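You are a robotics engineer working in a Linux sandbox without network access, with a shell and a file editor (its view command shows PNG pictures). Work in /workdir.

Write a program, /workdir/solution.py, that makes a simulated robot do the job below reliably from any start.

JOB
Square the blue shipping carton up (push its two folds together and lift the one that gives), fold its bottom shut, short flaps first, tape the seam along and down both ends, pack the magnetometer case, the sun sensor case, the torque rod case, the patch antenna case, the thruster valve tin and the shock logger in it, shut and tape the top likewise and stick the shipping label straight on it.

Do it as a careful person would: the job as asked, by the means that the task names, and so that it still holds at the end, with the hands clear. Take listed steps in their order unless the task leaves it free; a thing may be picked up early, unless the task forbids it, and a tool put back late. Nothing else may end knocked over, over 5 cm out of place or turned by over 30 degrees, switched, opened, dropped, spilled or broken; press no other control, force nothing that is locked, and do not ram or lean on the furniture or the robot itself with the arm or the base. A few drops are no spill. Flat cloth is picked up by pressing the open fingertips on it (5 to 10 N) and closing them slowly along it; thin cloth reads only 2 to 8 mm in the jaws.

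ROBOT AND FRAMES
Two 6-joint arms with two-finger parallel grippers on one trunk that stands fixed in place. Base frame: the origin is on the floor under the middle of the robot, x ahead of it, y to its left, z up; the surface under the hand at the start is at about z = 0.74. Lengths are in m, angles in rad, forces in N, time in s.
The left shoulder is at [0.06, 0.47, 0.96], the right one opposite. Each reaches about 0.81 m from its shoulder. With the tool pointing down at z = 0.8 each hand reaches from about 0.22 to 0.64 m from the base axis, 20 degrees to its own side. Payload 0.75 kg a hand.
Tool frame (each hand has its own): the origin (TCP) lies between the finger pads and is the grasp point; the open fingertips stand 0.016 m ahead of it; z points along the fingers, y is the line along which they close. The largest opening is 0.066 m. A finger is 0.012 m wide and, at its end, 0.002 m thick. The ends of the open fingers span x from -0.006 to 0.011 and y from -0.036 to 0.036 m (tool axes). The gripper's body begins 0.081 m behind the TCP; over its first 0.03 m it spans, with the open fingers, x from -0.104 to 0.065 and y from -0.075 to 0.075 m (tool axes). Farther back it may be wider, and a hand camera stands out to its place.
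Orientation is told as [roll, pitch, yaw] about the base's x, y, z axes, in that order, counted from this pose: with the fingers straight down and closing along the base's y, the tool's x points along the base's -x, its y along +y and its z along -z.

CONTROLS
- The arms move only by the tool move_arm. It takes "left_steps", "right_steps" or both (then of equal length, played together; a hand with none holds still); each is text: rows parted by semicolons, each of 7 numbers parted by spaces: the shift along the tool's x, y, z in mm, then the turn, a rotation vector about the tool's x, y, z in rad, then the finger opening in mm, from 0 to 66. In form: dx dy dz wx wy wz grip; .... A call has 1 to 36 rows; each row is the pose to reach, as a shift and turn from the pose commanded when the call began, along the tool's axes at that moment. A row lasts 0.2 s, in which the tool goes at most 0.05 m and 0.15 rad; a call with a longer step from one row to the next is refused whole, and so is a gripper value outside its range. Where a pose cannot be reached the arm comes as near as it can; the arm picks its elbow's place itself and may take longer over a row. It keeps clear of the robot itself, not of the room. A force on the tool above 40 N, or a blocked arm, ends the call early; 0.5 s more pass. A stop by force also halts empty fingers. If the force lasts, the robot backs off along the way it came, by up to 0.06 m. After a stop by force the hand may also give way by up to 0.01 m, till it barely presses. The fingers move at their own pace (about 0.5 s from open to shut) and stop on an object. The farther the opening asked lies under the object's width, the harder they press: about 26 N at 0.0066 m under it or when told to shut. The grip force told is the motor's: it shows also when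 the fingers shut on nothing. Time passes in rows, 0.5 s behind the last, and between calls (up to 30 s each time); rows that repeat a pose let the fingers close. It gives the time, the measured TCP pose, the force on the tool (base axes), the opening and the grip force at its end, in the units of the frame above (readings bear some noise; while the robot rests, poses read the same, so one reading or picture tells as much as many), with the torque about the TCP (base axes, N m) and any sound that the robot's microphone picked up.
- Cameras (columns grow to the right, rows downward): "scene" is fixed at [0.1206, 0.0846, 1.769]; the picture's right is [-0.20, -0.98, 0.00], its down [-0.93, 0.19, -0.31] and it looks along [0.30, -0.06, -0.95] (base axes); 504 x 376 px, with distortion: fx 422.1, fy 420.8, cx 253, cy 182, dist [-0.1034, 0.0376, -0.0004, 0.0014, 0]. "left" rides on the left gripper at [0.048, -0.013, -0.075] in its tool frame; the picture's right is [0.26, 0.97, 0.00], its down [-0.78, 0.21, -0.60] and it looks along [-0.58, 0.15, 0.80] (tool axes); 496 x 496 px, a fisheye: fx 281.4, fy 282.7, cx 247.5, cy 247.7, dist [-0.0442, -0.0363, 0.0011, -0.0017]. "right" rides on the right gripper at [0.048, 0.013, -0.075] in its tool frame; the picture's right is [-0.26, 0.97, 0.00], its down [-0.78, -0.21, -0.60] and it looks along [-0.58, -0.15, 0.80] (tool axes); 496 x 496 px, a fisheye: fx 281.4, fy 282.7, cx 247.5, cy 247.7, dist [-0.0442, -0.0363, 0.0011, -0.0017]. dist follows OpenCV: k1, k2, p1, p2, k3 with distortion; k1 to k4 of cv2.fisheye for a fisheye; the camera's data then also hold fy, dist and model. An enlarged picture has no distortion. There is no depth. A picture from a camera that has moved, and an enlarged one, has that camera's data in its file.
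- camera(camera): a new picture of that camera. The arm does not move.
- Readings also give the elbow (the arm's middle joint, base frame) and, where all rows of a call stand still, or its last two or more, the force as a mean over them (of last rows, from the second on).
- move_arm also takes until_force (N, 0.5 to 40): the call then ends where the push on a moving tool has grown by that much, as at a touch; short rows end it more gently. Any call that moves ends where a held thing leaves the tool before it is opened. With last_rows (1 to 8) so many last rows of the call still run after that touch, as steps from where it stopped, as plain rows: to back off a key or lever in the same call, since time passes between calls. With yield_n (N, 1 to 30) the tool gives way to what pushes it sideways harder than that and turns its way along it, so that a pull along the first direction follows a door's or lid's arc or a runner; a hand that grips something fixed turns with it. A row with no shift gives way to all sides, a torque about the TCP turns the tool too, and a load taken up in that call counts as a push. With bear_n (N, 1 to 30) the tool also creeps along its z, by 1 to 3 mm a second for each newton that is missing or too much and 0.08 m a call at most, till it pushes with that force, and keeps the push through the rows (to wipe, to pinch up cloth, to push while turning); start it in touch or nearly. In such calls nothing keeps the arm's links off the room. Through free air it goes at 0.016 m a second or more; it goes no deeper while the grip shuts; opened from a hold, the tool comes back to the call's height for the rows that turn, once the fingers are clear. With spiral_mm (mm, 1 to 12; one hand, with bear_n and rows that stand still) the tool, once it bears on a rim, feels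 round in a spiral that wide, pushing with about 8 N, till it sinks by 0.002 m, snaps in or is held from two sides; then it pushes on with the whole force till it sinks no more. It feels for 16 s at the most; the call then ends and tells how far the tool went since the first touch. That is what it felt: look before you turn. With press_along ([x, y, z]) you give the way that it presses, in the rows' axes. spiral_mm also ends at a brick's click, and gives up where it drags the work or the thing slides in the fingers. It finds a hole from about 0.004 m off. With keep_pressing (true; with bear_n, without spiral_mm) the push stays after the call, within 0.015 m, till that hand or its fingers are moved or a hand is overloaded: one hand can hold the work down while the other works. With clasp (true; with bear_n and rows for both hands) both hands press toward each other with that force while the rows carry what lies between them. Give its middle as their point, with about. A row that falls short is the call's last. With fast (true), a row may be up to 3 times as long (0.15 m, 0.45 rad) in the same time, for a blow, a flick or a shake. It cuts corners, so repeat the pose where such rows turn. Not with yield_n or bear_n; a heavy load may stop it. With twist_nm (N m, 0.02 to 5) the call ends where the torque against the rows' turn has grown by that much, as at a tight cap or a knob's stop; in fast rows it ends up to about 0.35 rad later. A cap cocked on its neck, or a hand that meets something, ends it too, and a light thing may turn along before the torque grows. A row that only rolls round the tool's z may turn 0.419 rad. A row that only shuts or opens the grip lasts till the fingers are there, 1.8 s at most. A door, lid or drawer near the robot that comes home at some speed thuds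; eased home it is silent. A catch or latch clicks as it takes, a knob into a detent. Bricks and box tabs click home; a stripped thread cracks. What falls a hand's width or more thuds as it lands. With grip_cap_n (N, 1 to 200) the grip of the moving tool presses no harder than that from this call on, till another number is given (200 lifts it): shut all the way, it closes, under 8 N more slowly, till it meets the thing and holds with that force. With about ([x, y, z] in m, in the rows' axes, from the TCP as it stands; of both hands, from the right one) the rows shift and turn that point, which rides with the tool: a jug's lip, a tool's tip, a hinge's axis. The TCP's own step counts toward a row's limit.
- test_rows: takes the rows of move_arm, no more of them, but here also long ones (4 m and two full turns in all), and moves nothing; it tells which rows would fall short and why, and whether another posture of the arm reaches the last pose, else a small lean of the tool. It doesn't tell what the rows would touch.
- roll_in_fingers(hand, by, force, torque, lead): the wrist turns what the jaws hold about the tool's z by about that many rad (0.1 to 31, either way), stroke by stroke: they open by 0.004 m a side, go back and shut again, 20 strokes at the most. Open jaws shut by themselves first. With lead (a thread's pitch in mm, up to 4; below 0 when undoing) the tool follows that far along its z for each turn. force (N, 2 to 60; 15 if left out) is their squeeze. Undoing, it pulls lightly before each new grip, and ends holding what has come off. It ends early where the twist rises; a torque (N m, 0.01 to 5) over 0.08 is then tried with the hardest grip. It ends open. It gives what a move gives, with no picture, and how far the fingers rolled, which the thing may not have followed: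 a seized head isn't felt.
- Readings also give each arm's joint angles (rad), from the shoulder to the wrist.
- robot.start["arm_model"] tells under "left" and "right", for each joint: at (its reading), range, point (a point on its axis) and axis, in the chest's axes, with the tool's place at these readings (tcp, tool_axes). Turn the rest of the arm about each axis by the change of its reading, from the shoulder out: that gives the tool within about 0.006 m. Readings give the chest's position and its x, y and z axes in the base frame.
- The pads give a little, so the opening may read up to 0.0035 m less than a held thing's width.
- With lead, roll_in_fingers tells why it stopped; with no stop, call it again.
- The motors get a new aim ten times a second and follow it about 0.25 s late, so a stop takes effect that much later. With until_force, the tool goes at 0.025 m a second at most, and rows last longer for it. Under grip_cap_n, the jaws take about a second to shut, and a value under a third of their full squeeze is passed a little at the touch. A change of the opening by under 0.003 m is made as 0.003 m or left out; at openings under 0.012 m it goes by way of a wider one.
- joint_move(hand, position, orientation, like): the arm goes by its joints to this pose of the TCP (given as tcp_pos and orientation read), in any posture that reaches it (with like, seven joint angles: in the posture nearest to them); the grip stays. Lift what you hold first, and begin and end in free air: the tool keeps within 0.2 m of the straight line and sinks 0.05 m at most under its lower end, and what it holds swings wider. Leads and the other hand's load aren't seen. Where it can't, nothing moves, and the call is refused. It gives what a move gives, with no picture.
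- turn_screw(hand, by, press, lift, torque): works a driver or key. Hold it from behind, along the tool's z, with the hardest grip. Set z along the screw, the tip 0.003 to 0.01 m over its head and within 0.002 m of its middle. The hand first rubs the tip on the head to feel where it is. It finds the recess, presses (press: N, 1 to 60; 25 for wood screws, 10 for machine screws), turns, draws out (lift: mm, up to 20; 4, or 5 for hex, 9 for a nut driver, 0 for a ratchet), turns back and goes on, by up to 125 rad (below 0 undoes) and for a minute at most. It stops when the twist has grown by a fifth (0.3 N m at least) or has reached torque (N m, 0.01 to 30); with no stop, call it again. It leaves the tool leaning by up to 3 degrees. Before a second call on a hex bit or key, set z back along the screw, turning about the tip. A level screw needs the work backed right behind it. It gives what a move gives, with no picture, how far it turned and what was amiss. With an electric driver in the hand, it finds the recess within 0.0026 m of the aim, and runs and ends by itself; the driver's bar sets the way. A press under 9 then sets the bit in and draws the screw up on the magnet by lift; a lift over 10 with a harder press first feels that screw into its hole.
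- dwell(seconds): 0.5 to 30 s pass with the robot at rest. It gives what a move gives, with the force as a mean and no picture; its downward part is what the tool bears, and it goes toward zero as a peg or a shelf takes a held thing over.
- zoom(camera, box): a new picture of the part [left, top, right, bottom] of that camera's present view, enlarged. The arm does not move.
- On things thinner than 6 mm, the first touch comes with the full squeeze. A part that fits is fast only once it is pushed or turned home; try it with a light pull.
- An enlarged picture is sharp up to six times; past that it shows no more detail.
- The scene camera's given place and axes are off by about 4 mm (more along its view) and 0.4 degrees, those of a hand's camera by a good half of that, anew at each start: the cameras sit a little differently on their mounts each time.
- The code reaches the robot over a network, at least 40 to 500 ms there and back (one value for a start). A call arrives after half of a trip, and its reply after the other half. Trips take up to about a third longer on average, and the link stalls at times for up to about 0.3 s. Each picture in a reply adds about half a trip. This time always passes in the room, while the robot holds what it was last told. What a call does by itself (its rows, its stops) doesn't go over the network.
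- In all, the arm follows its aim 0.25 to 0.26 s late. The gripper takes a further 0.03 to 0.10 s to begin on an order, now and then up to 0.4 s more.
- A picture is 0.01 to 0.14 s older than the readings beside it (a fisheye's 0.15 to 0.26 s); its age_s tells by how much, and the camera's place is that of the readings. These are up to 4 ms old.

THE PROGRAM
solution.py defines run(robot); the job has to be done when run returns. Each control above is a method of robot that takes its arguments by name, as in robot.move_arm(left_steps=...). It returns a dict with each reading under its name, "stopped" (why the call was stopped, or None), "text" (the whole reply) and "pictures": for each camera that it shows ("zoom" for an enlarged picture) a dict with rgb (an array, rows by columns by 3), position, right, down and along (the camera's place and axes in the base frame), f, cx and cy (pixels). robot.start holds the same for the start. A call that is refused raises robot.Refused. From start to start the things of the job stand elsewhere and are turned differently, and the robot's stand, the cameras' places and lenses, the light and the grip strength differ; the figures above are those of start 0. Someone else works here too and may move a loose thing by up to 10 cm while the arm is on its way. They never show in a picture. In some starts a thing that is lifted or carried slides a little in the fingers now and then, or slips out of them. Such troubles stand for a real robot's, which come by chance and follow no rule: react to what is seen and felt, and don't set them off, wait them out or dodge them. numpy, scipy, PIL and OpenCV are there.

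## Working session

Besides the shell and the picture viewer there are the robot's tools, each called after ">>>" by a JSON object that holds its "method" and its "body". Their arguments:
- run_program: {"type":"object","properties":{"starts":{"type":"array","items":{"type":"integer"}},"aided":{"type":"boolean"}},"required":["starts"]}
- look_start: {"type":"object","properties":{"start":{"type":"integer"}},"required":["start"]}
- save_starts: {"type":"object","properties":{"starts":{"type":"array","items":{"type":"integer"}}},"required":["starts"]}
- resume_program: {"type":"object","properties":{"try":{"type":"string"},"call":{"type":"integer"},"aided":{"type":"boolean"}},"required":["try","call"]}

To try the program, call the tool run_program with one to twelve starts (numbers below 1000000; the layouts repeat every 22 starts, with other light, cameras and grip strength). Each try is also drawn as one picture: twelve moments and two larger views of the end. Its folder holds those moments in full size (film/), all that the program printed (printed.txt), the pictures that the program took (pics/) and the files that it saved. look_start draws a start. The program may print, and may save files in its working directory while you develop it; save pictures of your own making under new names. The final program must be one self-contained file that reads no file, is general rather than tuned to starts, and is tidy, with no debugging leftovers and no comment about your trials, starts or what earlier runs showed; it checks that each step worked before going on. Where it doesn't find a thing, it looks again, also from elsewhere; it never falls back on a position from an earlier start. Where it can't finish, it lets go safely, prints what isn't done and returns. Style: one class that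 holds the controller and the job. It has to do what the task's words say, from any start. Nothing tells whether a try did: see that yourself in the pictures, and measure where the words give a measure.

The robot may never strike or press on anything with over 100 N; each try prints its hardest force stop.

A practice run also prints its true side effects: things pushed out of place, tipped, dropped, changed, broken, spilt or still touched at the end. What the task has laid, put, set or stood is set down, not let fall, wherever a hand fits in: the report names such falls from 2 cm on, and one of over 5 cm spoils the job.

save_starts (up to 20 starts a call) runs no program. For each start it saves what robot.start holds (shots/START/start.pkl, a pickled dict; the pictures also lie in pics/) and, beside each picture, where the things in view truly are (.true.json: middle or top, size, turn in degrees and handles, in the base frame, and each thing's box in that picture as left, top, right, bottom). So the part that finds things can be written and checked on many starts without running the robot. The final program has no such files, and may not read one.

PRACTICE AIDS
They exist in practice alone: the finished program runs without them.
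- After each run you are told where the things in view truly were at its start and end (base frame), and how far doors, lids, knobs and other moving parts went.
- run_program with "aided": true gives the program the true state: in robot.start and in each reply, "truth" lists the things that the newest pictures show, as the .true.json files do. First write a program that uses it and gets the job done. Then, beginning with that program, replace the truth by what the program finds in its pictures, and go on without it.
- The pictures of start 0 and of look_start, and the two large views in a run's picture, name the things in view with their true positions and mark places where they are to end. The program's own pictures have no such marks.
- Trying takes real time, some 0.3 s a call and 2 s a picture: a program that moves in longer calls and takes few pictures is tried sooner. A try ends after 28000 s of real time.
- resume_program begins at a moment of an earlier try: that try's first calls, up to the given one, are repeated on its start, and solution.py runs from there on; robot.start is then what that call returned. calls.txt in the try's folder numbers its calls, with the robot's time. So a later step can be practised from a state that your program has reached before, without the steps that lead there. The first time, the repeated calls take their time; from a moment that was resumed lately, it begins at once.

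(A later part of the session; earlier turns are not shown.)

```bash
cd /workdir/src; cat 10_sight.py 30_motion.py
```

```text
# ---------------------------------------------------------------- pictures
# A view is an enlarged picture, which has no distortion: rgb, the camera's pose, its focal length and its centre.

def camera_pose(picture):
    return pose(picture["position"], np.column_stack([picture[axis] for axis in ("right", "down", "along")]))


def project(view, points):
    p = apply(inverse(view["pose"]), points)
    return view["centre"] + view["f"] * p[..., :2] / np.maximum(p[..., 2:], 0.004)


def on_level(view, pixels, z):
    rays = np.c_[(np.reshape(pixels, (-1, 2)) - view["centre"]) / view["f"], np.ones(np.size(pixels) // 2)]
    rays, eye = rays @ view["pose"][:3, :3].T, view["pose"][:3, 3]
    return eye + rays * (z - eye[2]) / rays[:, 2:]


def lens_pixels(lens, p):
    """Where points, given in a camera's own axes, lie in its plain picture."""
    off = np.linalg.norm(p[:, :2], axis=1, keepdims=True) + 1e-9
    r = np.minimum(np.arctan2(off, p[:, 2:]), 1.1)
    if lens.get("model") != "fisheye":
        r = np.tan(r)
    k1, k2 = lens.get("dist", (0, 0))[:2]
    return vec(lens["cx"], lens["cy"]) + lens["f"] * p[:, :2] / off * r * (1 + k1 * r ** 2 + k2 * r ** 4)


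def sample(image, pixels):
    at = np.asarray(pixels, np.float32).reshape(-1, pixels.shape[-2], 2)
    values = cv2.remap(image, at, None, cv2.INTER_LINEAR, borderMode=cv2.BORDER_REPLICATE)
    return values.reshape(pixels.shape[:-1] + image.shape[2:])


def filled(shape, outlines):
    mask = np.zeros(shape, np.uint8)
    for outline in np.clip(outlines, -8000, 8000):
        cv2.fillConvexPoly(mask, cv2.convexHull(np.round(outline * 8).astype(np.int32)), 255, shift=3)
    return mask


def silhouette(view, boxes):
    points = corners(boxes)
    ahead = (apply(inverse(view["pose"]), points)[..., 2] > 0.01).sum(1) >= 4
    return filled(view["rgb"].shape[:2], project(view, points[ahead]))


def rim(view, boxes, count=140):
    """Points on the outline of boxes: their edges, their shares along these, and the outward normals in the picture."""
    mask = silhouette(view, boxes)
    contours = cv2.findContours(mask, cv2.RETR_LIST, cv2.CHAIN_APPROX_NONE)[0]
    pixels = np.vstack([c[:, 0] for c in contours] + [np.zeros((2, 2))])
    pixels = pixels[::1 + len(pixels) // count]
    ends = corners(boxes)[:, EDGES].reshape(-1, 2, 3)
    a, b = project(view, ends).transpose(1, 0, 2)
    share = np.clip(((pixels[:, None] - a) * (b - a)).sum(2) / (((b - a) ** 2).sum(1) + 1e-9), 0, 1)
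    miss = np.linalg.norm(a + share[..., None] * (b - a) - pixels[:, None], axis=2)
    edge = miss.argmin(1)
    share = share[np.arange(len(edge)), edge]
    normal = unit((b - a)[edge, ::-1] * (1, -1) + 1e-9)
    across = sample(mask, pixels[:, None] + normal[:, None] * vec(-5, -2.5, 2.5, 5)[:, None]) > 127
    good = (across[:, :2] != across[:, 2:][:, ::-1]).all(1) & (across[:, 0] == across[:, 1]) & (miss.min(1) < 1.5)
    near, far = np.maximum(apply(inverse(view["pose"]), ends[edge])[..., 2].T, 0.004)
    share = share * near / (share * near + (1 - share) * far)
    return edge[good], share[good, None], (normal * np.where(across[:, :1], 1, -1))[good]


def rim_points(boxes, edge, share):
    ends = corners(boxes)[:, EDGES].reshape(-1, 2, 3)[edge]
    return ends[:, 0] * (1 - share) + ends[:, 1] * share


def find_edges(view, likeness, pixels, normals, reach):
    """How far along its normal each pixel is from where the likeness ends (or nan), and whether that place is in sight."""
    step = np.maximum(reach / 10, 1)
    t = np.arange(-14, 15)
    at = pixels[:, None] + normals[:, None] * (step[:, None] * t)[..., None]
    like, colour = sample(likeness, at), sample(view["rgb"].astype(np.float32), at)
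    hidden = (sample(view["hidden"], at) > 0) | (at < 1).any(2) | (at > np.subtract(likeness.shape[::-1], 2)).any(2)
    k, rows = np.arange(4, len(t) - 4), np.arange(len(pixels))
    blind = hidden[:, k - 3] | hidden[:, k] | hidden[:, k + 3]
    drop = np.where(blind, 0, sum(like[:, k - j] - like[:, k + j] for j in (1, 2, 3)) / 3)
    best = (drop - 0.25 * np.abs(t[k]) * (step / reach)[:, None]).argmax(1)
    strip = colour[rows[:, None], k[best, None] + np.arange(-4, 5)]
    inner, outer = strip[:, :2].mean(1, keepdims=True), strip[:, -2:].mean(1, keepdims=True)
    cover = ((strip[:, 2:7] - outer) * (inner - outer)).sum(2) / (((inner - outer) ** 2).sum(2) + 1)
    offset = (t[k[best]] - 2.5 + np.clip(cover, 0, 1).sum(1)) * step
    return np.where(drop[rows, best] > 0.4, offset, np.nan), ~blind[:, len(k) // 2]


HUES = {CARTON: (210, 25), GUN: (15, 30), MAGNETOMETER: (137, 30), SUN_SENSOR: (48, 12), ROD: (260, 25), LOGGER: (23, 13)}


def likeness(name, view):
    """How much each pixel looks like a thing, from 0 to 1. Colours are taken relative to the light table."""
    image = cv2.GaussianBlur(view["rgb"].astype(np.float32), (0, 0), 0.7)
    plain = image[np.ptp(image, axis=2) < 0.25 * image.max(2)]
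    if len(plain) > 1000:
        image = image * 160 / np.percentile(plain, 75, axis=0).astype(np.float32)
    hue, saturation, value = cv2.split(cv2.cvtColor(image / 160, cv2.COLOR_RGB2HSV))
    if name == TIN:
        return np.clip((0.75 - value) / 0.22, 0, 1) * np.clip((0.25 - saturation) / 0.1, 0, 1) * (value > 0.28)
    if name == LABEL:
        return np.clip((image.min(2) / 160 - 0.4) / 0.45, 0, 1)
    saturation *= value / (value + 0.08)
    vivid, dark = np.clip((saturation - 0.15) / 0.2, 0, 1), np.clip((0.55 - value) / 0.25, 0, 1)
    own = dark * (value < 0.3) * (1 - vivid)
    if name != ANTENNA:
        own = vivid * np.clip((HUES[name][1] - np.abs(wrap(hue - HUES[name][0], 360))) / 5, 0, 1)
    if name in ITEMS:
        band = 2 + int(0.005 * view["f"] / (view["pose"][2, 3] - TABLE))
        return np.maximum(vivid, dark) * (cv2.dilate(cv2.blur(own, (2, 2)), None, iterations=band) > 0.3)
    return np.maximum(own, dark * (1 - vivid)) if name == GUN else own


def around(point, reach):
    return np.array([point[:2] - reach, point[:2] + reach])


def level_grid(low, high, cell, z):
    x, y = np.meshgrid(*[np.arange(a, b, cell) for a, b in zip(low, high)])
    return np.stack([x, y, np.full_like(x, z)], axis=2)


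def likely_places(view, like, boxes, middle, area, turns):
    """The best few (score, x, y, turn) in an area at which the outline of boxes, turned about a middle, would match a view."""
    size = np.linalg.norm(corners(boxes) - middle, axis=2).max()
    cell = max(0.0015, size / 60)
    half = int(1.6 * size / cell) + 5
    grid = level_grid(area[0] - half * cell, area[1] + half * cell, cell, middle[2])
    pixels = project(view, grid)
    level = sample(like, pixels) * (sample(view["hidden"], pixels) == 0)
    ray = grid.mean((0, 1)) - view["pose"][:3, 3]
    scores = []
    for turn in turns:
        points = (corners(boxes) - middle) @ rot(UP * turn).T
        mask = filled((2 * half + 1,) * 2, (points - points[..., 2:] * ray / ray[2])[..., :2] / cell + half) // 255
        inner, outer = mask - cv2.erode(mask, None, iterations=3), cv2.dilate(mask, None, iterations=4) - mask
        scores.append(cv2.filter2D(level, -1, inner / inner.sum() - outer / outer.sum())[half:-half, half:-half])
    best, places = np.max(scores, axis=0), []
    while len(places) < 3 and best.max() > 0.12:
        row, column = np.unravel_index(best.argmax(), best.shape)
        turn = turns[np.argmax([score[row, column] for score in scores])]
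        places.append((best[row, column], *grid[row + half, column + half, :2], turn))
        cv2.circle(best, (int(column), int(row)), half // 2, 0, -1)
    return places


def table_edge(view):
    """The x of the table's near edge: the last place, going away from the robot, where the level grows much lighter."""
    grid = level_grid((0.12, -0.45), (0.4, 0.45), 0.002, TABLE)
    light = sample(view["rgb"].max(2).astype(np.float32), project(view, grid))
    rise = np.median(light[:, 5:] - light[:, :-5], axis=0) / np.median(light[:, -20:])
    return grid[0, 2 + np.flatnonzero(rise >= min(0.1, rise.max()))[-1], 0]


def board_foot(view, others):
    """The pose of the foot of the board with the instructions: the nearest long dark line behind the things."""
    grid = level_grid((0.5, -0.55), (0.95, 0.55), 0.002, TABLE)
    pixels = project(view, grid)
    lines = cv2.morphologyEx(sample(view["rgb"].max(2), pixels), cv2.MORPH_BLACKHAT, np.ones((1, 7), np.uint8))
    lines = np.minimum(lines, 12) * (cv2.dilate(sample(silhouette(view, others), pixels), None, iterations=4) == 0)
    turns, scores = np.radians(np.arange(-30, 31)), []
    for turn in turns:
        line = filled((201, 201), [100 + np.outer((-95, 95), heading(turn + SQUARE)[:2])])
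        scores.append(cv2.filter2D(lines.astype(np.float32), -1, line / line.sum(), borderType=cv2.BORDER_CONSTANT))
    turn, row, column = np.unravel_index(np.argmax(scores), np.shape(scores))
    column = np.flatnonzero(scores[turn][row] > 0.6 * np.max(scores))[0]
    return upright(grid[row, column], turns[turn])


# What is estimated on the way: each arm's zero points and the play in its joints, each camera's shift and turn on
# its mount, each thing's shift and turn from where it was taken to be, and the carton's shear and upper flaps.
SCENE, FOLDS = "scene", "folds"
SPREADS = {FOLDS: np.ones(5), ("mount", SCENE): vec(0.003, 0.003, 0.006, 0.005, 0.005, 0.005),
           **{("mount", hand): vec(0.0015, 0.0015, 0.0015, 0.003, 0.003, 0.003) for hand in HANDS},
           **{("zero", hand): vec(0.015, 0.012, 0.012, 0.045, 0.04, 0.04) for hand in HANDS},
           **{("play", hand): vec(0.003, 0.003, 0.003, 0.005, 0.005, 0.005) for hand in HANDS},
           **{name: np.ones(6) for name in (CARTON, *SHAPES)}}
PART = {key: slice(end - len(spread), end)
        for (key, spread), end in zip(SPREADS.items(), np.cumsum([len(s) for s in SPREADS.values()]))}
EXACT = 1e-4

class Packer:
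    """The controller and the job."""

    def __init__(self, robot):
        self.robot = robot
        self.reading = robot.start
        self.state = np.zeros(sum(len(spread) for spread in SPREADS.values()))
        self.doubt = np.diag(np.concatenate(list(SPREADS.values())) ** 2)
        self.base, self.lower_flaps, self.packed, self.ease = {}, 0, [], 0
        self.fixtures = {"platform": PLATFORM, "table": box((0.7, 0, TABLE - 0.1), (1.1, 2.4, 0.2))}
        self.held = {hand: [] for hand in HANDS}
        self.grip = {hand: OPEN for hand in HANDS}
        self.load = {hand: NO_LOAD for hand in HANDS}
        self.sent, self.joints, self.side, self.stance = {}, {}, {}, {}
        self.holds = {GUN: GUN_HOLD}
        self.lenses = robot.start["pictures"]
        self.mounts = {hand: inverse(self.read_pose(hand)) @ camera_pose(self.lenses[hand]) for hand in HANDS}
        self.random = np.random.default_rng(0)
        for hand in HANDS:
            self.hold_still(hand)

    # ------------------------------------------------------------ moving

    def call(self, control, **arguments):
        reply = getattr(self.robot, control)(**arguments)
        if "left_tcp_pos" in reply:
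            self.reading = reply
        return reply

    def read_pose(self, hand):
        R = Rotation.from_euler("xyz", self.reading[hand + "_orientation"]).as_matrix() @ FINGERS_DOWN
        return backed(pose(self.reading[hand + "_tcp_pos"], R), -TIP)

    def read_joints(self, hand):
        q = np.delete(self.reading[hand + "_joint angles"], 2) * JOINT_SIGN[hand]
        exact = solve(hand, self.read_pose(hand), q)
        return q if exact is None else exact

    def hold_still(self, hand):
        """Command the hand to stay where it is, so that the pose that further rows start from is known."""
        q = self.joints[hand] = self.read_joints(hand)
        self.side[hand] = np.zeros(6)
        self.sent[hand] = forward(hand, q + drag(hand, q, self.side[hand], self.load[hand]))
        T = backed(self.sent[hand], TIP)
        self.call("joint_move", hand=hand, position=T[:3, 3].tolist(), like=np.insert(q * JOINT_SIGN[hand], 2, 0).tolist(),
                  orientation=Rotation.from_matrix(T[:3, :3] @ FINGERS_DOWN).as_euler("xyz").tolist())

    def offsets(self, hand):
        return self.state[PART["zero", hand]] + self.state[PART["play", hand]]

    def at(self, hand):
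        """Where the hand truly is."""
        return forward(hand, self.read_joints(hand) + self.offsets(hand))

    def aim(self, hand):
        """Where the hand was last told to be."""
        return forward(hand, self.joints[hand] + self.offsets(hand))

    def lag(self, hand):
        """How far something holds the fingertips off their aim."""
        return self.at(hand)[:3, 3] - self.aim(hand)[:3, 3]

    def gap(self, hand):
        return self.reading[hand + "_finger_gap"]

    def send(self, rows, **options):
        """Play rows of (joint angles, opening) for one hand or both. Tells whether they ran to their end."""
        aims = {}
        for hand in rows:
            aims[hand] = [(self.sent[hand], self.grip[hand])]
            for q, opening in rows[hand]:
                self.side[hand] = np.clip(self.side[hand] + (q - self.joints[hand]) / 0.0015, -1, 1)
                self.joints[hand], self.grip[hand] = q, opening
                aims[hand].append((forward(hand, q + drag(hand, q, self.side[hand], self.load[hand])), opening))
        fine = {hand: [] for hand in rows}
        for i in range(len(aims[hand]) - 1):
            steps = [apart(backed(a[i][0], TIP), backed(a[i + 1][0], TIP)) for a in aims.values()]
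            parts = 1 + int((np.array(steps) / (0.048, 0.145)).max())
            for hand, a in aims.items():
                fine[hand] += [(blend(a[i][0], a[i + 1][0], (k + 1) / parts), a[i + 1][1]) for k in range(parts)]
        for first in range(0, len(fine[hand]), 36):
            text = {}
            for hand in rows:
                origin, lines = inverse(backed(self.sent[hand], TIP)), []
                for T, opening in fine[hand][first:first + 36]:
                    step = origin @ backed(T, TIP)
                    numbers = [*step[:3, 3] * 1000, *rotvec(step[:3, :3]), min(opening, OPEN) * 1000]
                    lines.append(" ".join(f"{n:.5f}" for n in numbers))
                    self.sent[hand] = T
                text[hand + "_steps"] = "; ".join(lines)
            if self.call("move_arm", **text, **options)["stopped"]:
                for hand in rows:
                    self.hold_still(hand)
                return False
        return True

    def move(self, paths, speed=0.15, rest=0, **options):
        """Lead one hand or both through key poses, each a pose or a pair of pose and opening."""
        keys = {}
        for hand, path in paths.items():
            keys[hand] = [(self.aim(hand), self.grip[hand])]
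            for key in path if isinstance(path, list) else [path]:
                keys[hand].append(key if isinstance(key, tuple) else (key, keys[hand][-1][1]))
        rows = {hand: [(self.joints[hand], None)] for hand in paths}
        for i in range(len(keys[hand]) - 1):
            steps = [apart(k[i][0], k[i + 1][0]) for k in keys.values()]
            parts = 1 + int((np.array(steps) / (0.2 * speed, min(0.125, 1.2 * speed))).max())
            for hand, k in keys.items():
                for part in range(parts):
                    T = blend(k[i][0], k[i + 1][0], (part + 1) / parts)
                    q = solve(hand, T, rows[hand][-1][0] + self.offsets(hand))
                    if q is None:
                        raise Failed(f"the {hand} hand can't reach {np.round(T[:3, 3], 2)}")
                    rows[hand].append((q - self.offsets(hand), k[i + 1][1]))
        return self.send({hand: r[1:] + r[-1:] * rest for hand, r in rows.items()}, **options)

    def pressing(self, hand, T, force):
        """The aim that makes the soft arm push with a force while its fingertips are at a pose."""
        q = solve(hand, T, self.posture(hand))
        if q is None:
            return T
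        _, points, axes = chain(hand, q)
        return forward(hand, q + COMPLIANCE * (np.cross(T[:3, 3] - points, force) * axes).sum(1))

    def set_grip(self, openings, **options):
        return self.send({hand: [(self.joints[hand], g)] * 3 for hand, g in openings.items()}, **options)

    # ------------------------------------------------------------ finding a way

    def surroundings(self, *but):
        """The boxes of all that is known to stand about, save the things named."""
        return np.vstack([boxes for name, boxes in self.fixtures.items() if name not in but]
                         + [self.boxes(name) for name in self.base if name not in but])

    def posture(self, hand):
        return self.joints[hand] + self.offsets(hand)

    def room(self, hand, *but, opening=None, laden=True):
        """A function that tells how far the arm, at some joint angles, keeps from all but the things or the arm named."""
        boxes, other = self.surroundings(*but), OTHER[hand]
        other = arm_balls(other, PARK[other] if other in but else self.posture(other), self.grip[other], *self.held[other])

        def gap(q):
            balls = arm_balls(hand, q, self.grip[hand] if opening is None else opening, *self.held[hand] * laden)
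            return min(clearance(balls, boxes), (cdist(balls[:, :3], other[:, :3]) - balls[:, 3:] - other[:, 3]).min())
        return gap

    def way(self, hand, goal, opening):
        """The shortest clear way to some joint angles that is found among postures round its two ends."""
        start, gap = self.posture(hand), self.room(hand, opening=opening)
        ends = [(forward(hand, q), q, gap(q)) for q in (start, goal)]

        def clear(q):
            T = forward(hand, q)
            needed = min(0.035, *[own - 0.004 + 0.2 * np.dot(apart(T, end), (1, 0.1)) for end, _, own in ends])
            return joint_room(q) > 0.03 and gap(q) > needed

        def stops():
            for end, q, _ in ends:
                for by in (0.06, 0.12, 0.2):
                    for T in (backed(end, by), shifted(end, UP * by), shifted(backed(end, by), UP * by)):
                        yield solve(hand, T, q)
            for _ in range(60):
                q = start + (goal - start) * self.random.random()
                q[:3] += (PARK[hand] - q)[:3] * self.random.random(3) ** 2
                yield q + self.random.normal(0, 0.2, 6)

        nodes, checked, more = [start, goal], {}, stops()
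        while True:
            cost = cdist(np.multiply(nodes, SWING), np.multiply(nodes, SWING)) + 0.05
            for pair, good in checked.items():
                cost[pair] *= good
            before, route = dijkstra(cost, indices=0, return_predecessors=True)[1], [1]
            while route[0] > 0:
                route.insert(0, before[route[0]])
            if route[0] < 0:
                fresh = [q for q in more if q is not None and clear(q)]
                if not fresh:
                    return None
                nodes += fresh
                continue
            for pair in zip(route, route[1:]):
                if pair not in checked:
                    checked[pair] = all(map(clear, np.linspace(*[nodes[i] for i in pair], 3 + int(cost[pair] / 0.02))))
                if not checked[pair]:
                    break
            else:
                return [nodes[i] for i in route]

    def travel(self, hand, goal, opening=None, near=None, speed=0.2):
        """Take the hand through free air to a pose or to joint angles."""
        q = goal if np.ndim(goal) == 1 else solve(hand, goal, near)
        opening = self.grip[hand] if opening is None else opening
        way = q is not None and self.way(hand, q, opening)
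        if not way:
            raise Failed(f"there is no clear way for the {hand} hand")
        self.forget(("play", hand))
        rows = []
        for a, b in zip(way, way[1:]):
            poses = [forward(hand, q) for q in np.linspace(a, b, 9)]
            parts = 1 + int(8 * (np.array(list(map(apart, poses, poses[1:]))) / (0.2 * speed, 0.65 * speed)).max())
            rows += [(q - self.offsets(hand), opening) for q in np.linspace(a, b, parts + 1)[1:]]
        if not self.send({hand: rows}):
            raise Failed(f"the {hand} hand was stopped on its way")

    def park(self, *hands):
        for hand in hands:
            if np.abs(self.joints[hand] - PARK[hand]).max() > 0.2:
                self.travel(hand, PARK[hand])

    def easiest(self, what, choices, paths, *but, least=0, most=0.9, **hand_as):
        """Of several choices the one whose paths, given for each hand, are easiest; the earlier of equal ones.

        Gives that choice and, for each hand, the joint angles to begin with; self.ease tells how easy it is.
        """
        gaps = {hand: self.room(hand, *HANDS, *but, **hand_as) for hand in HANDS}
        self.ease, best = least, None
        for choice in choices:
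            if self.ease >= most:
                break
            tried = {hand: rehearse(hand, poses, gaps[hand], least=self.ease) for hand, poses in paths(choice).items()}
            ease = min(most, *[ease for ease, _ in tried.values()])
            if ease > self.ease * (1.05 if best else 1):
                self.ease, best = ease, (choice, {hand: q for hand, (_, q) in tried.items()})
        if not best:
            raise Failed(f"there is no room to {what}")
        return best

    def ease_of(self, *searches, most=0.9):
        """How easy the hardest of several things is, each given as the choices and paths for easiest()."""
        try:
            for choices, paths, opening in searches:
                self.easiest("", choices, paths, CARTON, opening=opening, most=most)
                most = self.ease
        except Failed:
            return 0
        return most
```

```bash
cd /workdir/src; cat 40_seeing.py 50_square.py
```

```text
    # ------------------------------------------------------------ seeing

    def forget(self, key, spread=None, value=0):
        """Begin anew with one part of the estimate."""
        part = PART[key]
        self.state[part] = value
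        self.doubt[part], self.doubt[:, part] = 0, 0
        self.doubt[part, part] = np.diag(np.square(SPREADS[key] if spread is None else spread))

    def expect(self, name, T, shift=0.03, turn=0.3):
        """Take a thing to lie at about this pose, unsure only of its place and its turn on the level."""
        self.base[name] = T
        self.forget(name, vec(shift, shift, 5 * EXACT, EXACT, EXACT, turn))

    def where(self, name, state=None):
        change, T = (self.state if state is None else state)[PART[name]], self.base[name]
        return shifted(turned(T, change[3:], T[:3, 3]), change[:3])

    def boxes(self, name, state=None, seen=False):
        """A thing's boxes, or those of them whose outline is looked for."""
        T = self.where(name, state)
        if name != CARTON:
            return placed(T, (OUTLINES if seen else SHAPES)[name])
        shear, *upper = (self.state if state is None else state)[PART[FOLDS]]
        boxes = placed(T, carton_boxes(shear, upper, self.lower_flaps))
        boxes[:, 0, 2] += TABLE - corners(boxes)[..., 2].min() + T[2, 3] - self.base[name][2, 3]
        return boxes

    def touches_table(self, hand):
        """Correct the estimate by the hand's lower fingertip lying on the table, unless it is too far off for that."""
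        T, points, axes = chain(hand, self.read_joints(hand) + self.offsets(hand))
        tip = min(apply(T, np.outer((-1, 1), (0, self.gap(hand) / 2 + 0.002, 0))), key=lambda p: p[2])
        if abs(TABLE - tip[2]) < 0.005:
            slope = np.zeros(len(self.state))
            slope[PART["zero", hand]] = slope[PART["play", hand]] = np.cross(axes, tip - points)[:, 2]
            gain = self.doubt @ slope / (slope @ self.doubt @ slope + 0.0003 ** 2)
            self.state += gain * (TABLE - tip[2])
            self.doubt -= np.outer(gain, slope @ self.doubt)

    def true_camera(self, view, state):
        """The pose that the camera of a view truly had, and how the estimate shifts and turns that."""
        camera, T, frame = view["camera"], view["told"], view["told"][:3, :3]
        effect = np.zeros((6, len(state)))
        if camera != SCENE:
            q = view["joints"] + state[PART["zero", camera]] + state[PART["play", camera]]
            hand, points, axes = chain(camera, q)
            T = hand @ inverse(forward(camera, view["joints"])) @ T
            frame = T[:3, :3]
            effect[:, PART["zero", camera]] = effect[:, PART["play", camera]] = np.c_[np.cross(axes, T[:3, 3] - points), axes].T
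        effect[:, PART["mount", camera]] = np.kron(np.eye(2), frame)
        mount = state[PART["mount", camera]]
        return T @ pose(mount[:3], rot(mount[3:])), effect

    def view(self, camera, points=None, margin=0.03):
        """An enlarged picture that takes in these points, or all there is to see."""
        lens = self.lenses[camera]
        size = np.array(lens["rgb"].shape[1::-1])
        low, high = np.zeros(2), size - 1.0
        if camera != SCENE:
            self.call("dwell", seconds=0.5)
        if points is not None:
            T = camera_pose(lens) if camera == SCENE else self.at(camera) @ self.mounts[camera]
            p = apply(inverse(T), np.reshape(points, (-1, 3)))
            pixels = lens_pixels(lens, (p[:, None] + CORNERS * (margin, margin, 0)).reshape(-1, 3))
            middle, half = (pixels.min(0) + pixels.max(0)) / 2, np.maximum(np.ptp(pixels, axis=0) / 2, size / 14)
            low, high = np.clip(middle - half, 0, size - 41), np.clip(middle + half, 40, size - 1)
        picture = self.call("zoom", camera=camera, box=[int(v) for v in (*low, *high)])["pictures"]["zoom"]
        view = dict(camera=camera, rgb=picture["rgb"], told=camera_pose(picture), f=picture["f"],
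                    centre=vec(picture["cx"], picture["cy"]), joints=camera in HANDS and self.read_joints(camera))
        view["pose"] = self.true_camera(view, self.state)[0]
        body = {hand: arm_balls(hand, self.read_joints(hand) + self.offsets(hand), self.gap(hand), *self.held[hand])
                for hand in HANDS}
        if camera != SCENE:
            body[camera] = body[camera][:2 * len(FINGER)]
        balls = np.vstack(list(body.values()))
        cubes = np.concatenate([balls[:, None, :3], view["pose"][:3, :3].T * balls[:, 3, None, None]], axis=1)
        view["hidden"] = silhouette(view, cubes)
        return view

    def fit(self, name, view, reach):
        """Lay a thing's outline on a view. Gives the share of it that fits, the estimate and that one's doubt."""
        free = np.r_[PART[name], PART[FOLDS]] if name == CARTON else np.r_[PART[name]]
        view, state, like = dict(view), self.state.copy(), likeness(name, view)
        known = np.linalg.inv(self.doubt)
        for reach in np.geomspace(max(reach, 0.004), 0.003, 3 + int(reach ** 0.5 * 25)):
            view["pose"], effect = self.true_camera(view, state)
            boxes = self.boxes(name, state, True)
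            edge, share, normals = rim(view, boxes)
            if len(edge) < 12:
                return 0, self.state, self.doubt
            points = rim_points(boxes, edge, share)
            local = apply(inverse(view["pose"]), points)
            pixel = local[:, 2] / view["f"]
            miss, in_sight = find_edges(view, like, project(view, points), normals, np.maximum(reach / pixel, 3))
            found, miss = np.isfinite(miss), np.nan_to_num(miss) * pixel
            across = np.c_[normals, -(normals * local[:, :2]).sum(1) / local[:, 2]] @ view["pose"][:3, :3].T
            slope = -np.c_[across, np.cross(points - view["pose"][:3, 3], across)] @ effect
            for i in free[np.diag(self.doubt)[free] > 2 * EXACT ** 2]:
                nudged = self.boxes(name, state + 1e-5 * (np.arange(len(state)) == i), True)
                slope[:, i] = ((rim_points(nudged, edge, share) - points) * across).sum(1) / 1e-5
            noise, step = np.hypot(0.0015, pixel) + (reach - 0.003) / 2, np.zeros(len(state))
            for _ in range(4):
                weight = found / noise ** 2 / (1 + ((miss - slope @ step) / np.maximum(reach / 3, pixel)) ** 2)
                sureness = known + slope.T * weight @ slope
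                step = np.linalg.solve(sureness, slope.T @ (weight * miss) + known @ (self.state - state))
            state += step
        fits = found & (np.abs(miss - slope @ step) < 0.0015 + pixel)
        return fits.sum() / max(in_sight.sum(), 0.35 * len(edge)), state, np.linalg.inv(sureness)

    def see(self, name, camera=SCENE, reach=0.03, enough=0.55):
        """Look at a thing that is about where it is taken to be. Tells whether it was seen there."""
        view = self.view(camera, corners(self.boxes(name)), reach + 0.01)
        share, state, doubt = self.fit(name, view, reach)
        if share >= enough:
            self.state, self.doubt = state, doubt
        return share >= enough

    def gaze(self, hand, point, distance, lean, roll):
        """Joint angles at which the hand's camera has a point ahead of the fingers; lean is outward and sideways."""
        out = unit((point - SHOULDER[hand]) * (1, 1, 0))
        along = unit(out * math.tan(lean[0]) + np.cross(UP, out) * math.tan(lean[1]) - UP)
        T = facing(point - along * distance, along, x=-rot(UP * roll) @ out)
        return solve(hand, T @ pose((-0.03, 0, 0)))

    def look_from_above(self, hand, point, distance, lean=(0.2, 0), roll=0.0):
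        """Bring the hand's camera over a point, leaning outward as far as the reach needs. Tells whether it could."""
        gap = self.room(hand)
        for further, more in itertools.product((0, 0.06, 0.12), (0, 0.2, 0.4, 0.6)):
            q = self.gaze(hand, point, distance + further, (lean[0] + more, lean[1]), roll)
            if q is not None and gap(q) > 0.04:
                self.travel(hand, q)
                return True
        return False

    def scan(self, camera, area, side=0.55):
        """Views of an area of the table, given by two corners, tile by tile."""
        counts = np.ceil(np.ptp(area, axis=0) / side).astype(int)
        size = np.ptp(area, axis=0) / counts
        tiles = [area[0] + size * index + np.outer((0, 1), size) for index in np.ndindex(*counts)]
        return [(self.view(camera, corners(box((*tile.mean(0), TABLE + 0.04), (*size, 0.08))), 0.05), tile)
                for tile in tiles]

    def seek(self, name, scan):
        """Try the places in a scan that look most like a thing. Tells whether it is at one of them."""
        T, before = self.where(name), (self.state.copy(), self.doubt.copy(), self.base[name])
        turns = np.radians({CARTON: np.arange(-48, 49, 3), GUN: np.arange(0, 360, 4), LABEL: np.arange(-60, 61, 5),
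                            TIN: [0]}.get(name, np.arange(0, 180, 10)))
        places = [place for view, tile in scan for place in
                  likely_places(view, likeness(name, view), self.boxes(name, seen=True), T[:3, 3], tile, turns)]
        for _, x, y, turn in sorted(places, reverse=True)[:4]:
            self.expect(name, pose((x, y, self.base[name][2, 3]), rot(UP * turn) @ T[:3, :3]), 0.015, 0.15)
            if self.see(name, scan[0][0]["camera"], 0.012 if name in (CARTON, GUN) else 0.008):
                return True
        self.state, self.doubt, self.base[name] = before
        return False

    def find(self, name, area, scan=None):
        """Search an area for a thing: with the scene camera, with the arms out of its way, and from the hands."""
        if self.seek(name, scan or self.scan(SCENE, area)):
            return
        free = [hand for hand in HANDS if not self.held[hand]]
        self.park(*free)
        if self.seek(name, self.scan(SCENE, area, 0.35)) or self.seek(name, self.scan(SCENE, WORKTOP)):
            return
        for point in level_grid(np.add(area[0], 0.1), area[1], 0.2, TABLE).reshape(-1, 3):
            for hand in sorted(free, key=lambda hand: math.dist(SHOULDER[hand], point))[:1]:
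                self.park(*[other for other in free if other != hand])
                if self.look_from_above(hand, point, 0.3) and self.seek(name, self.scan(hand, around(point, 0.12))):
                    return
        raise Failed(f"the {name} is nowhere to be seen")

    def check_place(self, name):
        """Make sure of where a thing is, which someone may have moved. Tells whether it is where it was."""
        T = self.where(name)
        self.loosen(name, 0.005, 0.05)
        if not self.see(name, SCENE, 0.012):
            self.find(name, around(T[:3, 3], 0.15))
        return not self.has_moved(name, T)

    def loosen(self, name, shift=0.03, turn=0.3):
        """Allow that a thing has shifted and turned on the level."""
        self.expect(name, pose((*self.where(name)[:2, 3], self.base[name][2, 3]), self.where(name)[:3, :3]), shift, turn)

    def survey(self):
        """Find all that the job needs, and what stands round it."""
        self.park(*sorted(HANDS, key=lambda hand: abs(self.at(hand)[1, 3]), reverse=True))
        whole = self.view(SCENE, corners(box((0.5, 0, TABLE), (0.75, 1, 0))))
        self.forget(FOLDS, [0.003] + [EXACT] * 4, (rad(2), 0, 0, 0, 0))
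        self.expect(CARTON, facing((0.4, 0, TABLE), (-1, 0, 0), x=(0, 1, 0)))
        middle = np.array(((0.25, -0.35), (0.65, 0.2)))
        self.find(CARTON, middle, [(whole, middle)])
        for names, area in ((ITEMS, ((0.22, -0.25), (0.74, 0.6))), ((GUN, LABEL), ((0.32, -0.68), (0.82, -0.2)))):
            scan = self.scan(SCENE, area)
            for name in names:
                self.expect(name, pose((*np.mean(area, 0), TABLE + HEIGHTS[name])))
                self.find(name, area, scan)
        self.fixtures["feeder"] = placed(self.where(LABEL), FEEDER)
        self.edge = table_edge(whole)
        foot = board_foot(whole, self.surroundings("table", "platform"))
        self.fixtures["board"] = placed(foot @ pitched(20), box((0.05, 0, 0.2), (0.1, 0.52, 0.4)))

    def calibrate(self):
        """Learn where the joints' zero points truly are from each hand's views of the flat carton."""
        for hand, side in SIDES:
            seen = 0
            for along, distance, lean, roll in ((0.05, 0.26, (0.3, 0), 0.9), (0.12, 0.17, (0.1, 0.5), -0.3),
                                                (0, 0.18, (0.7, 0), 0), (0.08, 0.2, (0.2, -0.5), 1.3)):
                point = apply(self.where(CARTON), (along * side, 0, 0))
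                if self.look_from_above(hand, point, distance, (lean[0], lean[1] * side), roll * side):
                    seen += self.see(CARTON, hand, 0.035) or not self.check_place(CARTON) and self.see(CARTON, hand, 0.035)
            self.park(hand)
            if not seen:
                raise Failed(f"the {hand} hand's camera doesn't show the carton")

    def approach(self, name, plan):
        """Bring hands near a thing, as plan() gives their joint angles and openings, and look whether it is still there."""
        for _ in range(4):
            goals = plan()
            for hand, (q, opening) in goals.items():
                self.travel(hand, q, opening)
            before = self.where(name)
            self.loosen(name, 0.004, 0.03)
            seen = [self.see(name, hand, 0.01) for hand in goals]
            if (any(seen) or self.see(name, SCENE, 0.01)) and not self.has_moved(name, before):
                return
            self.park(*goals)
            self.check_place(name)
        raise Failed(f"the {name} isn't where it was seen")

    def has_moved(self, name, before):
        return np.dot(apart(before, self.where(name)), (1, 0.05 * (name != TIN))) > 0.014

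    # ------------------------------------------------------------ squaring up

    def shear(self):
        return self.state[PART[FOLDS]][0]

    def lying(self):
        """Of the carton on its side: the middle of the wall on the table, and the way along it to the left."""
        T = self.where(CARTON)
        return vec(*(T[:2, 3] + T[:2, 0] * WIDTH / 2 * math.cos(self.shear())), TABLE), T[:3, 0]

    def expect_lying(self, foot, u, degrees):
        middle = foot + UP * CARD + WIDTH / 2 * (UP * math.sin(rad(degrees)) - u * math.cos(rad(degrees)))
        self.expect(CARTON, facing(middle, np.cross(UP, u), x=u), 0.02, 0.1)
        self.forget(FOLDS, [0.15] + [0.02] * 4, (rad(degrees), 0, 0, 0, 0))

    def see_lying(self):
        """Measure where the carton lies on its side and how far it has opened."""
        (foot, u), fits = self.lying(), []
        view = self.view(SCENE, foot + UP * 0.08 - u * 0.04, 0.26)
        for degrees in (math.degrees(self.shear()), 60, 40, 20, 2):
            self.expect_lying(foot, u, degrees)
            fits.append((*self.fit(CARTON, view, 0.03), self.base[CARTON]))
            if fits[-1][0] > 0.78:
                break
        share, self.state, self.doubt, self.base[CARTON] = max(fits, key=lambda fit: fit[0])
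        if share < 0.7:
            self.find(CARTON, around(foot, 0.2))

    def square_up(self):
        """The flat carton gives only if both folds are pushed at the height of their creases, so a few are tried."""
        for heights in ((0, 0), (-0.001, -0.0015), (0.001, 0.0015), (-0.001, 0.0015), (0.001, -0.0015)) * 2:
            if self.shear() < rad(12):
                self.lift_fold(heights)
            if self.shear() > rad(12):
                self.overbend()
            if self.shear() > rad(86):
                return
        raise Failed("the carton doesn't stay square")

    def at_fold(self, hand, angle, out=0.0, up=0.0):
        """A hand at its fold when the carton is sheared to so many degrees.

        The left fingers prop their fold, and in the end push the carton along. Of the right ones the lower is at
        the crease, or, with some depth, behind the wall while the upper is on the top.
        """
        (foot, u), (along, tilt, skew, drift, height, depth) = self.lying(), self.stance[hand]
        foot = foot + np.cross(UP, u) * along - u * np.interp(angle, (64, 80), (0, drift)) + UP * (height + up)
        skewed = rot(UP * rad(np.interp(angle, (50, 80), (skew, skew / 2 * (hand == LEFT))))) @ u
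        if hand == LEFT:
            tip = foot + u * (LENGTH / 2 + 0.004 + out) + UP * np.interp(angle, (54, 64), (0.0025, 0.012))
            return pointing(tip, -skewed, np.interp(angle, (70, 88), (tilt, 44 + abs(skew) / 10)), y=skewed)
        tilt = np.interp(angle, (30, 70, 100, 135), (tilt, 32, 32, 24))
        slant = max(rad(angle), SQUARE - rad(tilt))
        tip = (foot - u * (LENGTH / 2 + 0.003 + out) + UP * CARD + WIDTH * (UP * math.sin(rad(angle)) - u * math.cos(rad(angle)))
               + depth * (ASTRIDE * math.sin(rad(tilt)) / math.sin(slant) - CARD) * (u * math.cos(slant) - UP * math.sin(slant)))
        return pointing(tip, skewed, tilt, y=skewed) @ pose((0, ASTRIDE / 2, 0))

    def reach_folds(self, ends, drifts, heights, depth):
        """Bring the hands beside the folds, each held so that it can follow its fold up to an angle."""
        start = math.degrees(self.shear())

        def sweep(hand, choice):
            self.stance[hand] = choice
            end = ends[hand == RIGHT]
            return {hand: [self.at_fold(hand, start, 0.012, 0.05), self.at_fold(hand, start, 0.012)]
                    + [self.at_fold(hand, angle) for angle in np.linspace(start, end, 13)] + [self.at_fold(hand, end, 0.06, 0.1)]}

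        def plan():
            goals = {}
            for hand, height, opening in zip(HANDS, heights, (0, ASTRIDE)):
                choices = [(along, tilt, skew, drift, height, depth) for tilt in (28, 20) for skew in (0, -25, 25, -45, 45)
                           for drift in (drifts if hand == LEFT else self.stance[LEFT][3:4]) for along in (0, 0.035, -0.035)]
                self.stance[hand], q = self.easiest("reach the folds", choices, lambda choice: sweep(hand, choice),
                                                    CARTON, "table", opening=opening)
                goals[hand] = q[hand], opening
            return goals

        self.approach(CARTON, plan)
        return math.degrees(self.shear())

    def bend(self, angles, share=1.0, hands=HANDS, speed=0.06, rest=0):
        """Follow the folds through some angles, pushing with a share of the force that this takes."""
        paths, u = {hand: [] for hand in hands}, self.lying()[1]
        for angle in angles:
            inward = np.interp(angle, (12, 26, 60, 80, 88, 105, 135), (19, 15, 8, 8, 18, 16, 10))
            force = share * rot(np.cross(UP, u) * rad(angle)) @ (u * inward + UP * np.interp(angle, (2, 90, 135), (0, 6.5, 9)))
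            for hand in hands:
                paths[hand].append(self.pressing(hand, self.at_fold(hand, angle), force if hand == RIGHT else -u * (force @ u)))
        return self.move(paths, speed, rest)

    def leave_folds(self, degrees, *hands):
        """Draw hands back from the carton, which is then sheared by about so much."""
        foot, u = self.lying()
        self.move({hand: [shifted(self.at(hand), u * (out if hand == LEFT else -out) + UP * up)
                          for out, up in ((0.008, 0.004), (0.05, 0.08))] for hand in hands}, 0.08)
        self.expect_lying(foot - u * self.stance[RIGHT][3], u, degrees)
        self.stance[RIGHT] = self.stance[RIGHT][:3] + (0,) + self.stance[RIGHT][4:]
        self.park(*hands)

    def lift_fold(self, heights):
        """Push the two folds together and lift the right one."""
        def span():
            return math.dist(self.at(LEFT)[:3, 3], apply(self.at(RIGHT), (0, -ASTRIDE / 2, 0)))

        start = self.reach_folds((66, 75), [0], heights, 0)
        self.move({hand: [self.at_fold(hand, start, 0.01, 0.05), self.at_fold(hand, 1, 0.01, 0.003)] for hand in HANDS}, 0.08)
        self.move({hand: self.at_fold(hand, 0, 0.01, -0.006) for hand in HANDS}, 0.012, rest=1)
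        for hand in HANDS:
            self.touches_table(hand)
        self.move({hand: [self.at_fold(hand, start, 0.01), self.at_fold(hand, start)] for hand in HANDS}, 0.02)
        gives = self.bend([start], speed=0.03) and span() > LENGTH + WIDTH - 0.015
        if gives:
            before = span()
            gives = self.bend(np.linspace(start, 26, 7)[1:], speed=0.04) and 0.005 < before - span() < 0.024
            if gives and self.bend(range(30, 76, 5), rest=15):
                self.bend((68, 60, 52, 44), 0.2)
            else:
                self.bend(np.linspace(26, start, 5), 0.6)
        self.leave_folds(25 if gives else start, *HANDS)
        self.see_lying()

    def overbend(self):
        """Bend the carton far past square, as it springs back by some 50 degrees."""
        drift = np.clip(self.lying()[0][1] + 0.04, 0.04, 0.11)
        start = self.reach_folds((88, 135), drift + vec(0, 0.04, -0.04), (0, 0), 1) - 2
        self.move({hand: [self.at_fold(hand, start, 0.012, 0.05), self.at_fold(hand, start, 0.012)] for hand in HANDS}, 0.06)
        if self.bend([start], 0.5) and self.bend(np.linspace(start + 4, 88, 14)):
            self.leave_folds(88, LEFT)
            if self.bend(range(92, 138, 4), 1, [RIGHT], rest=20):
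                self.bend(range(132, 95, -6), 0.6, [RIGHT])
                self.bend((92, 86), 0.1, [RIGHT])
            self.leave_folds(90, RIGHT)
        else:
            self.leave_folds(start, *HANDS)
        self.see_lying()
```

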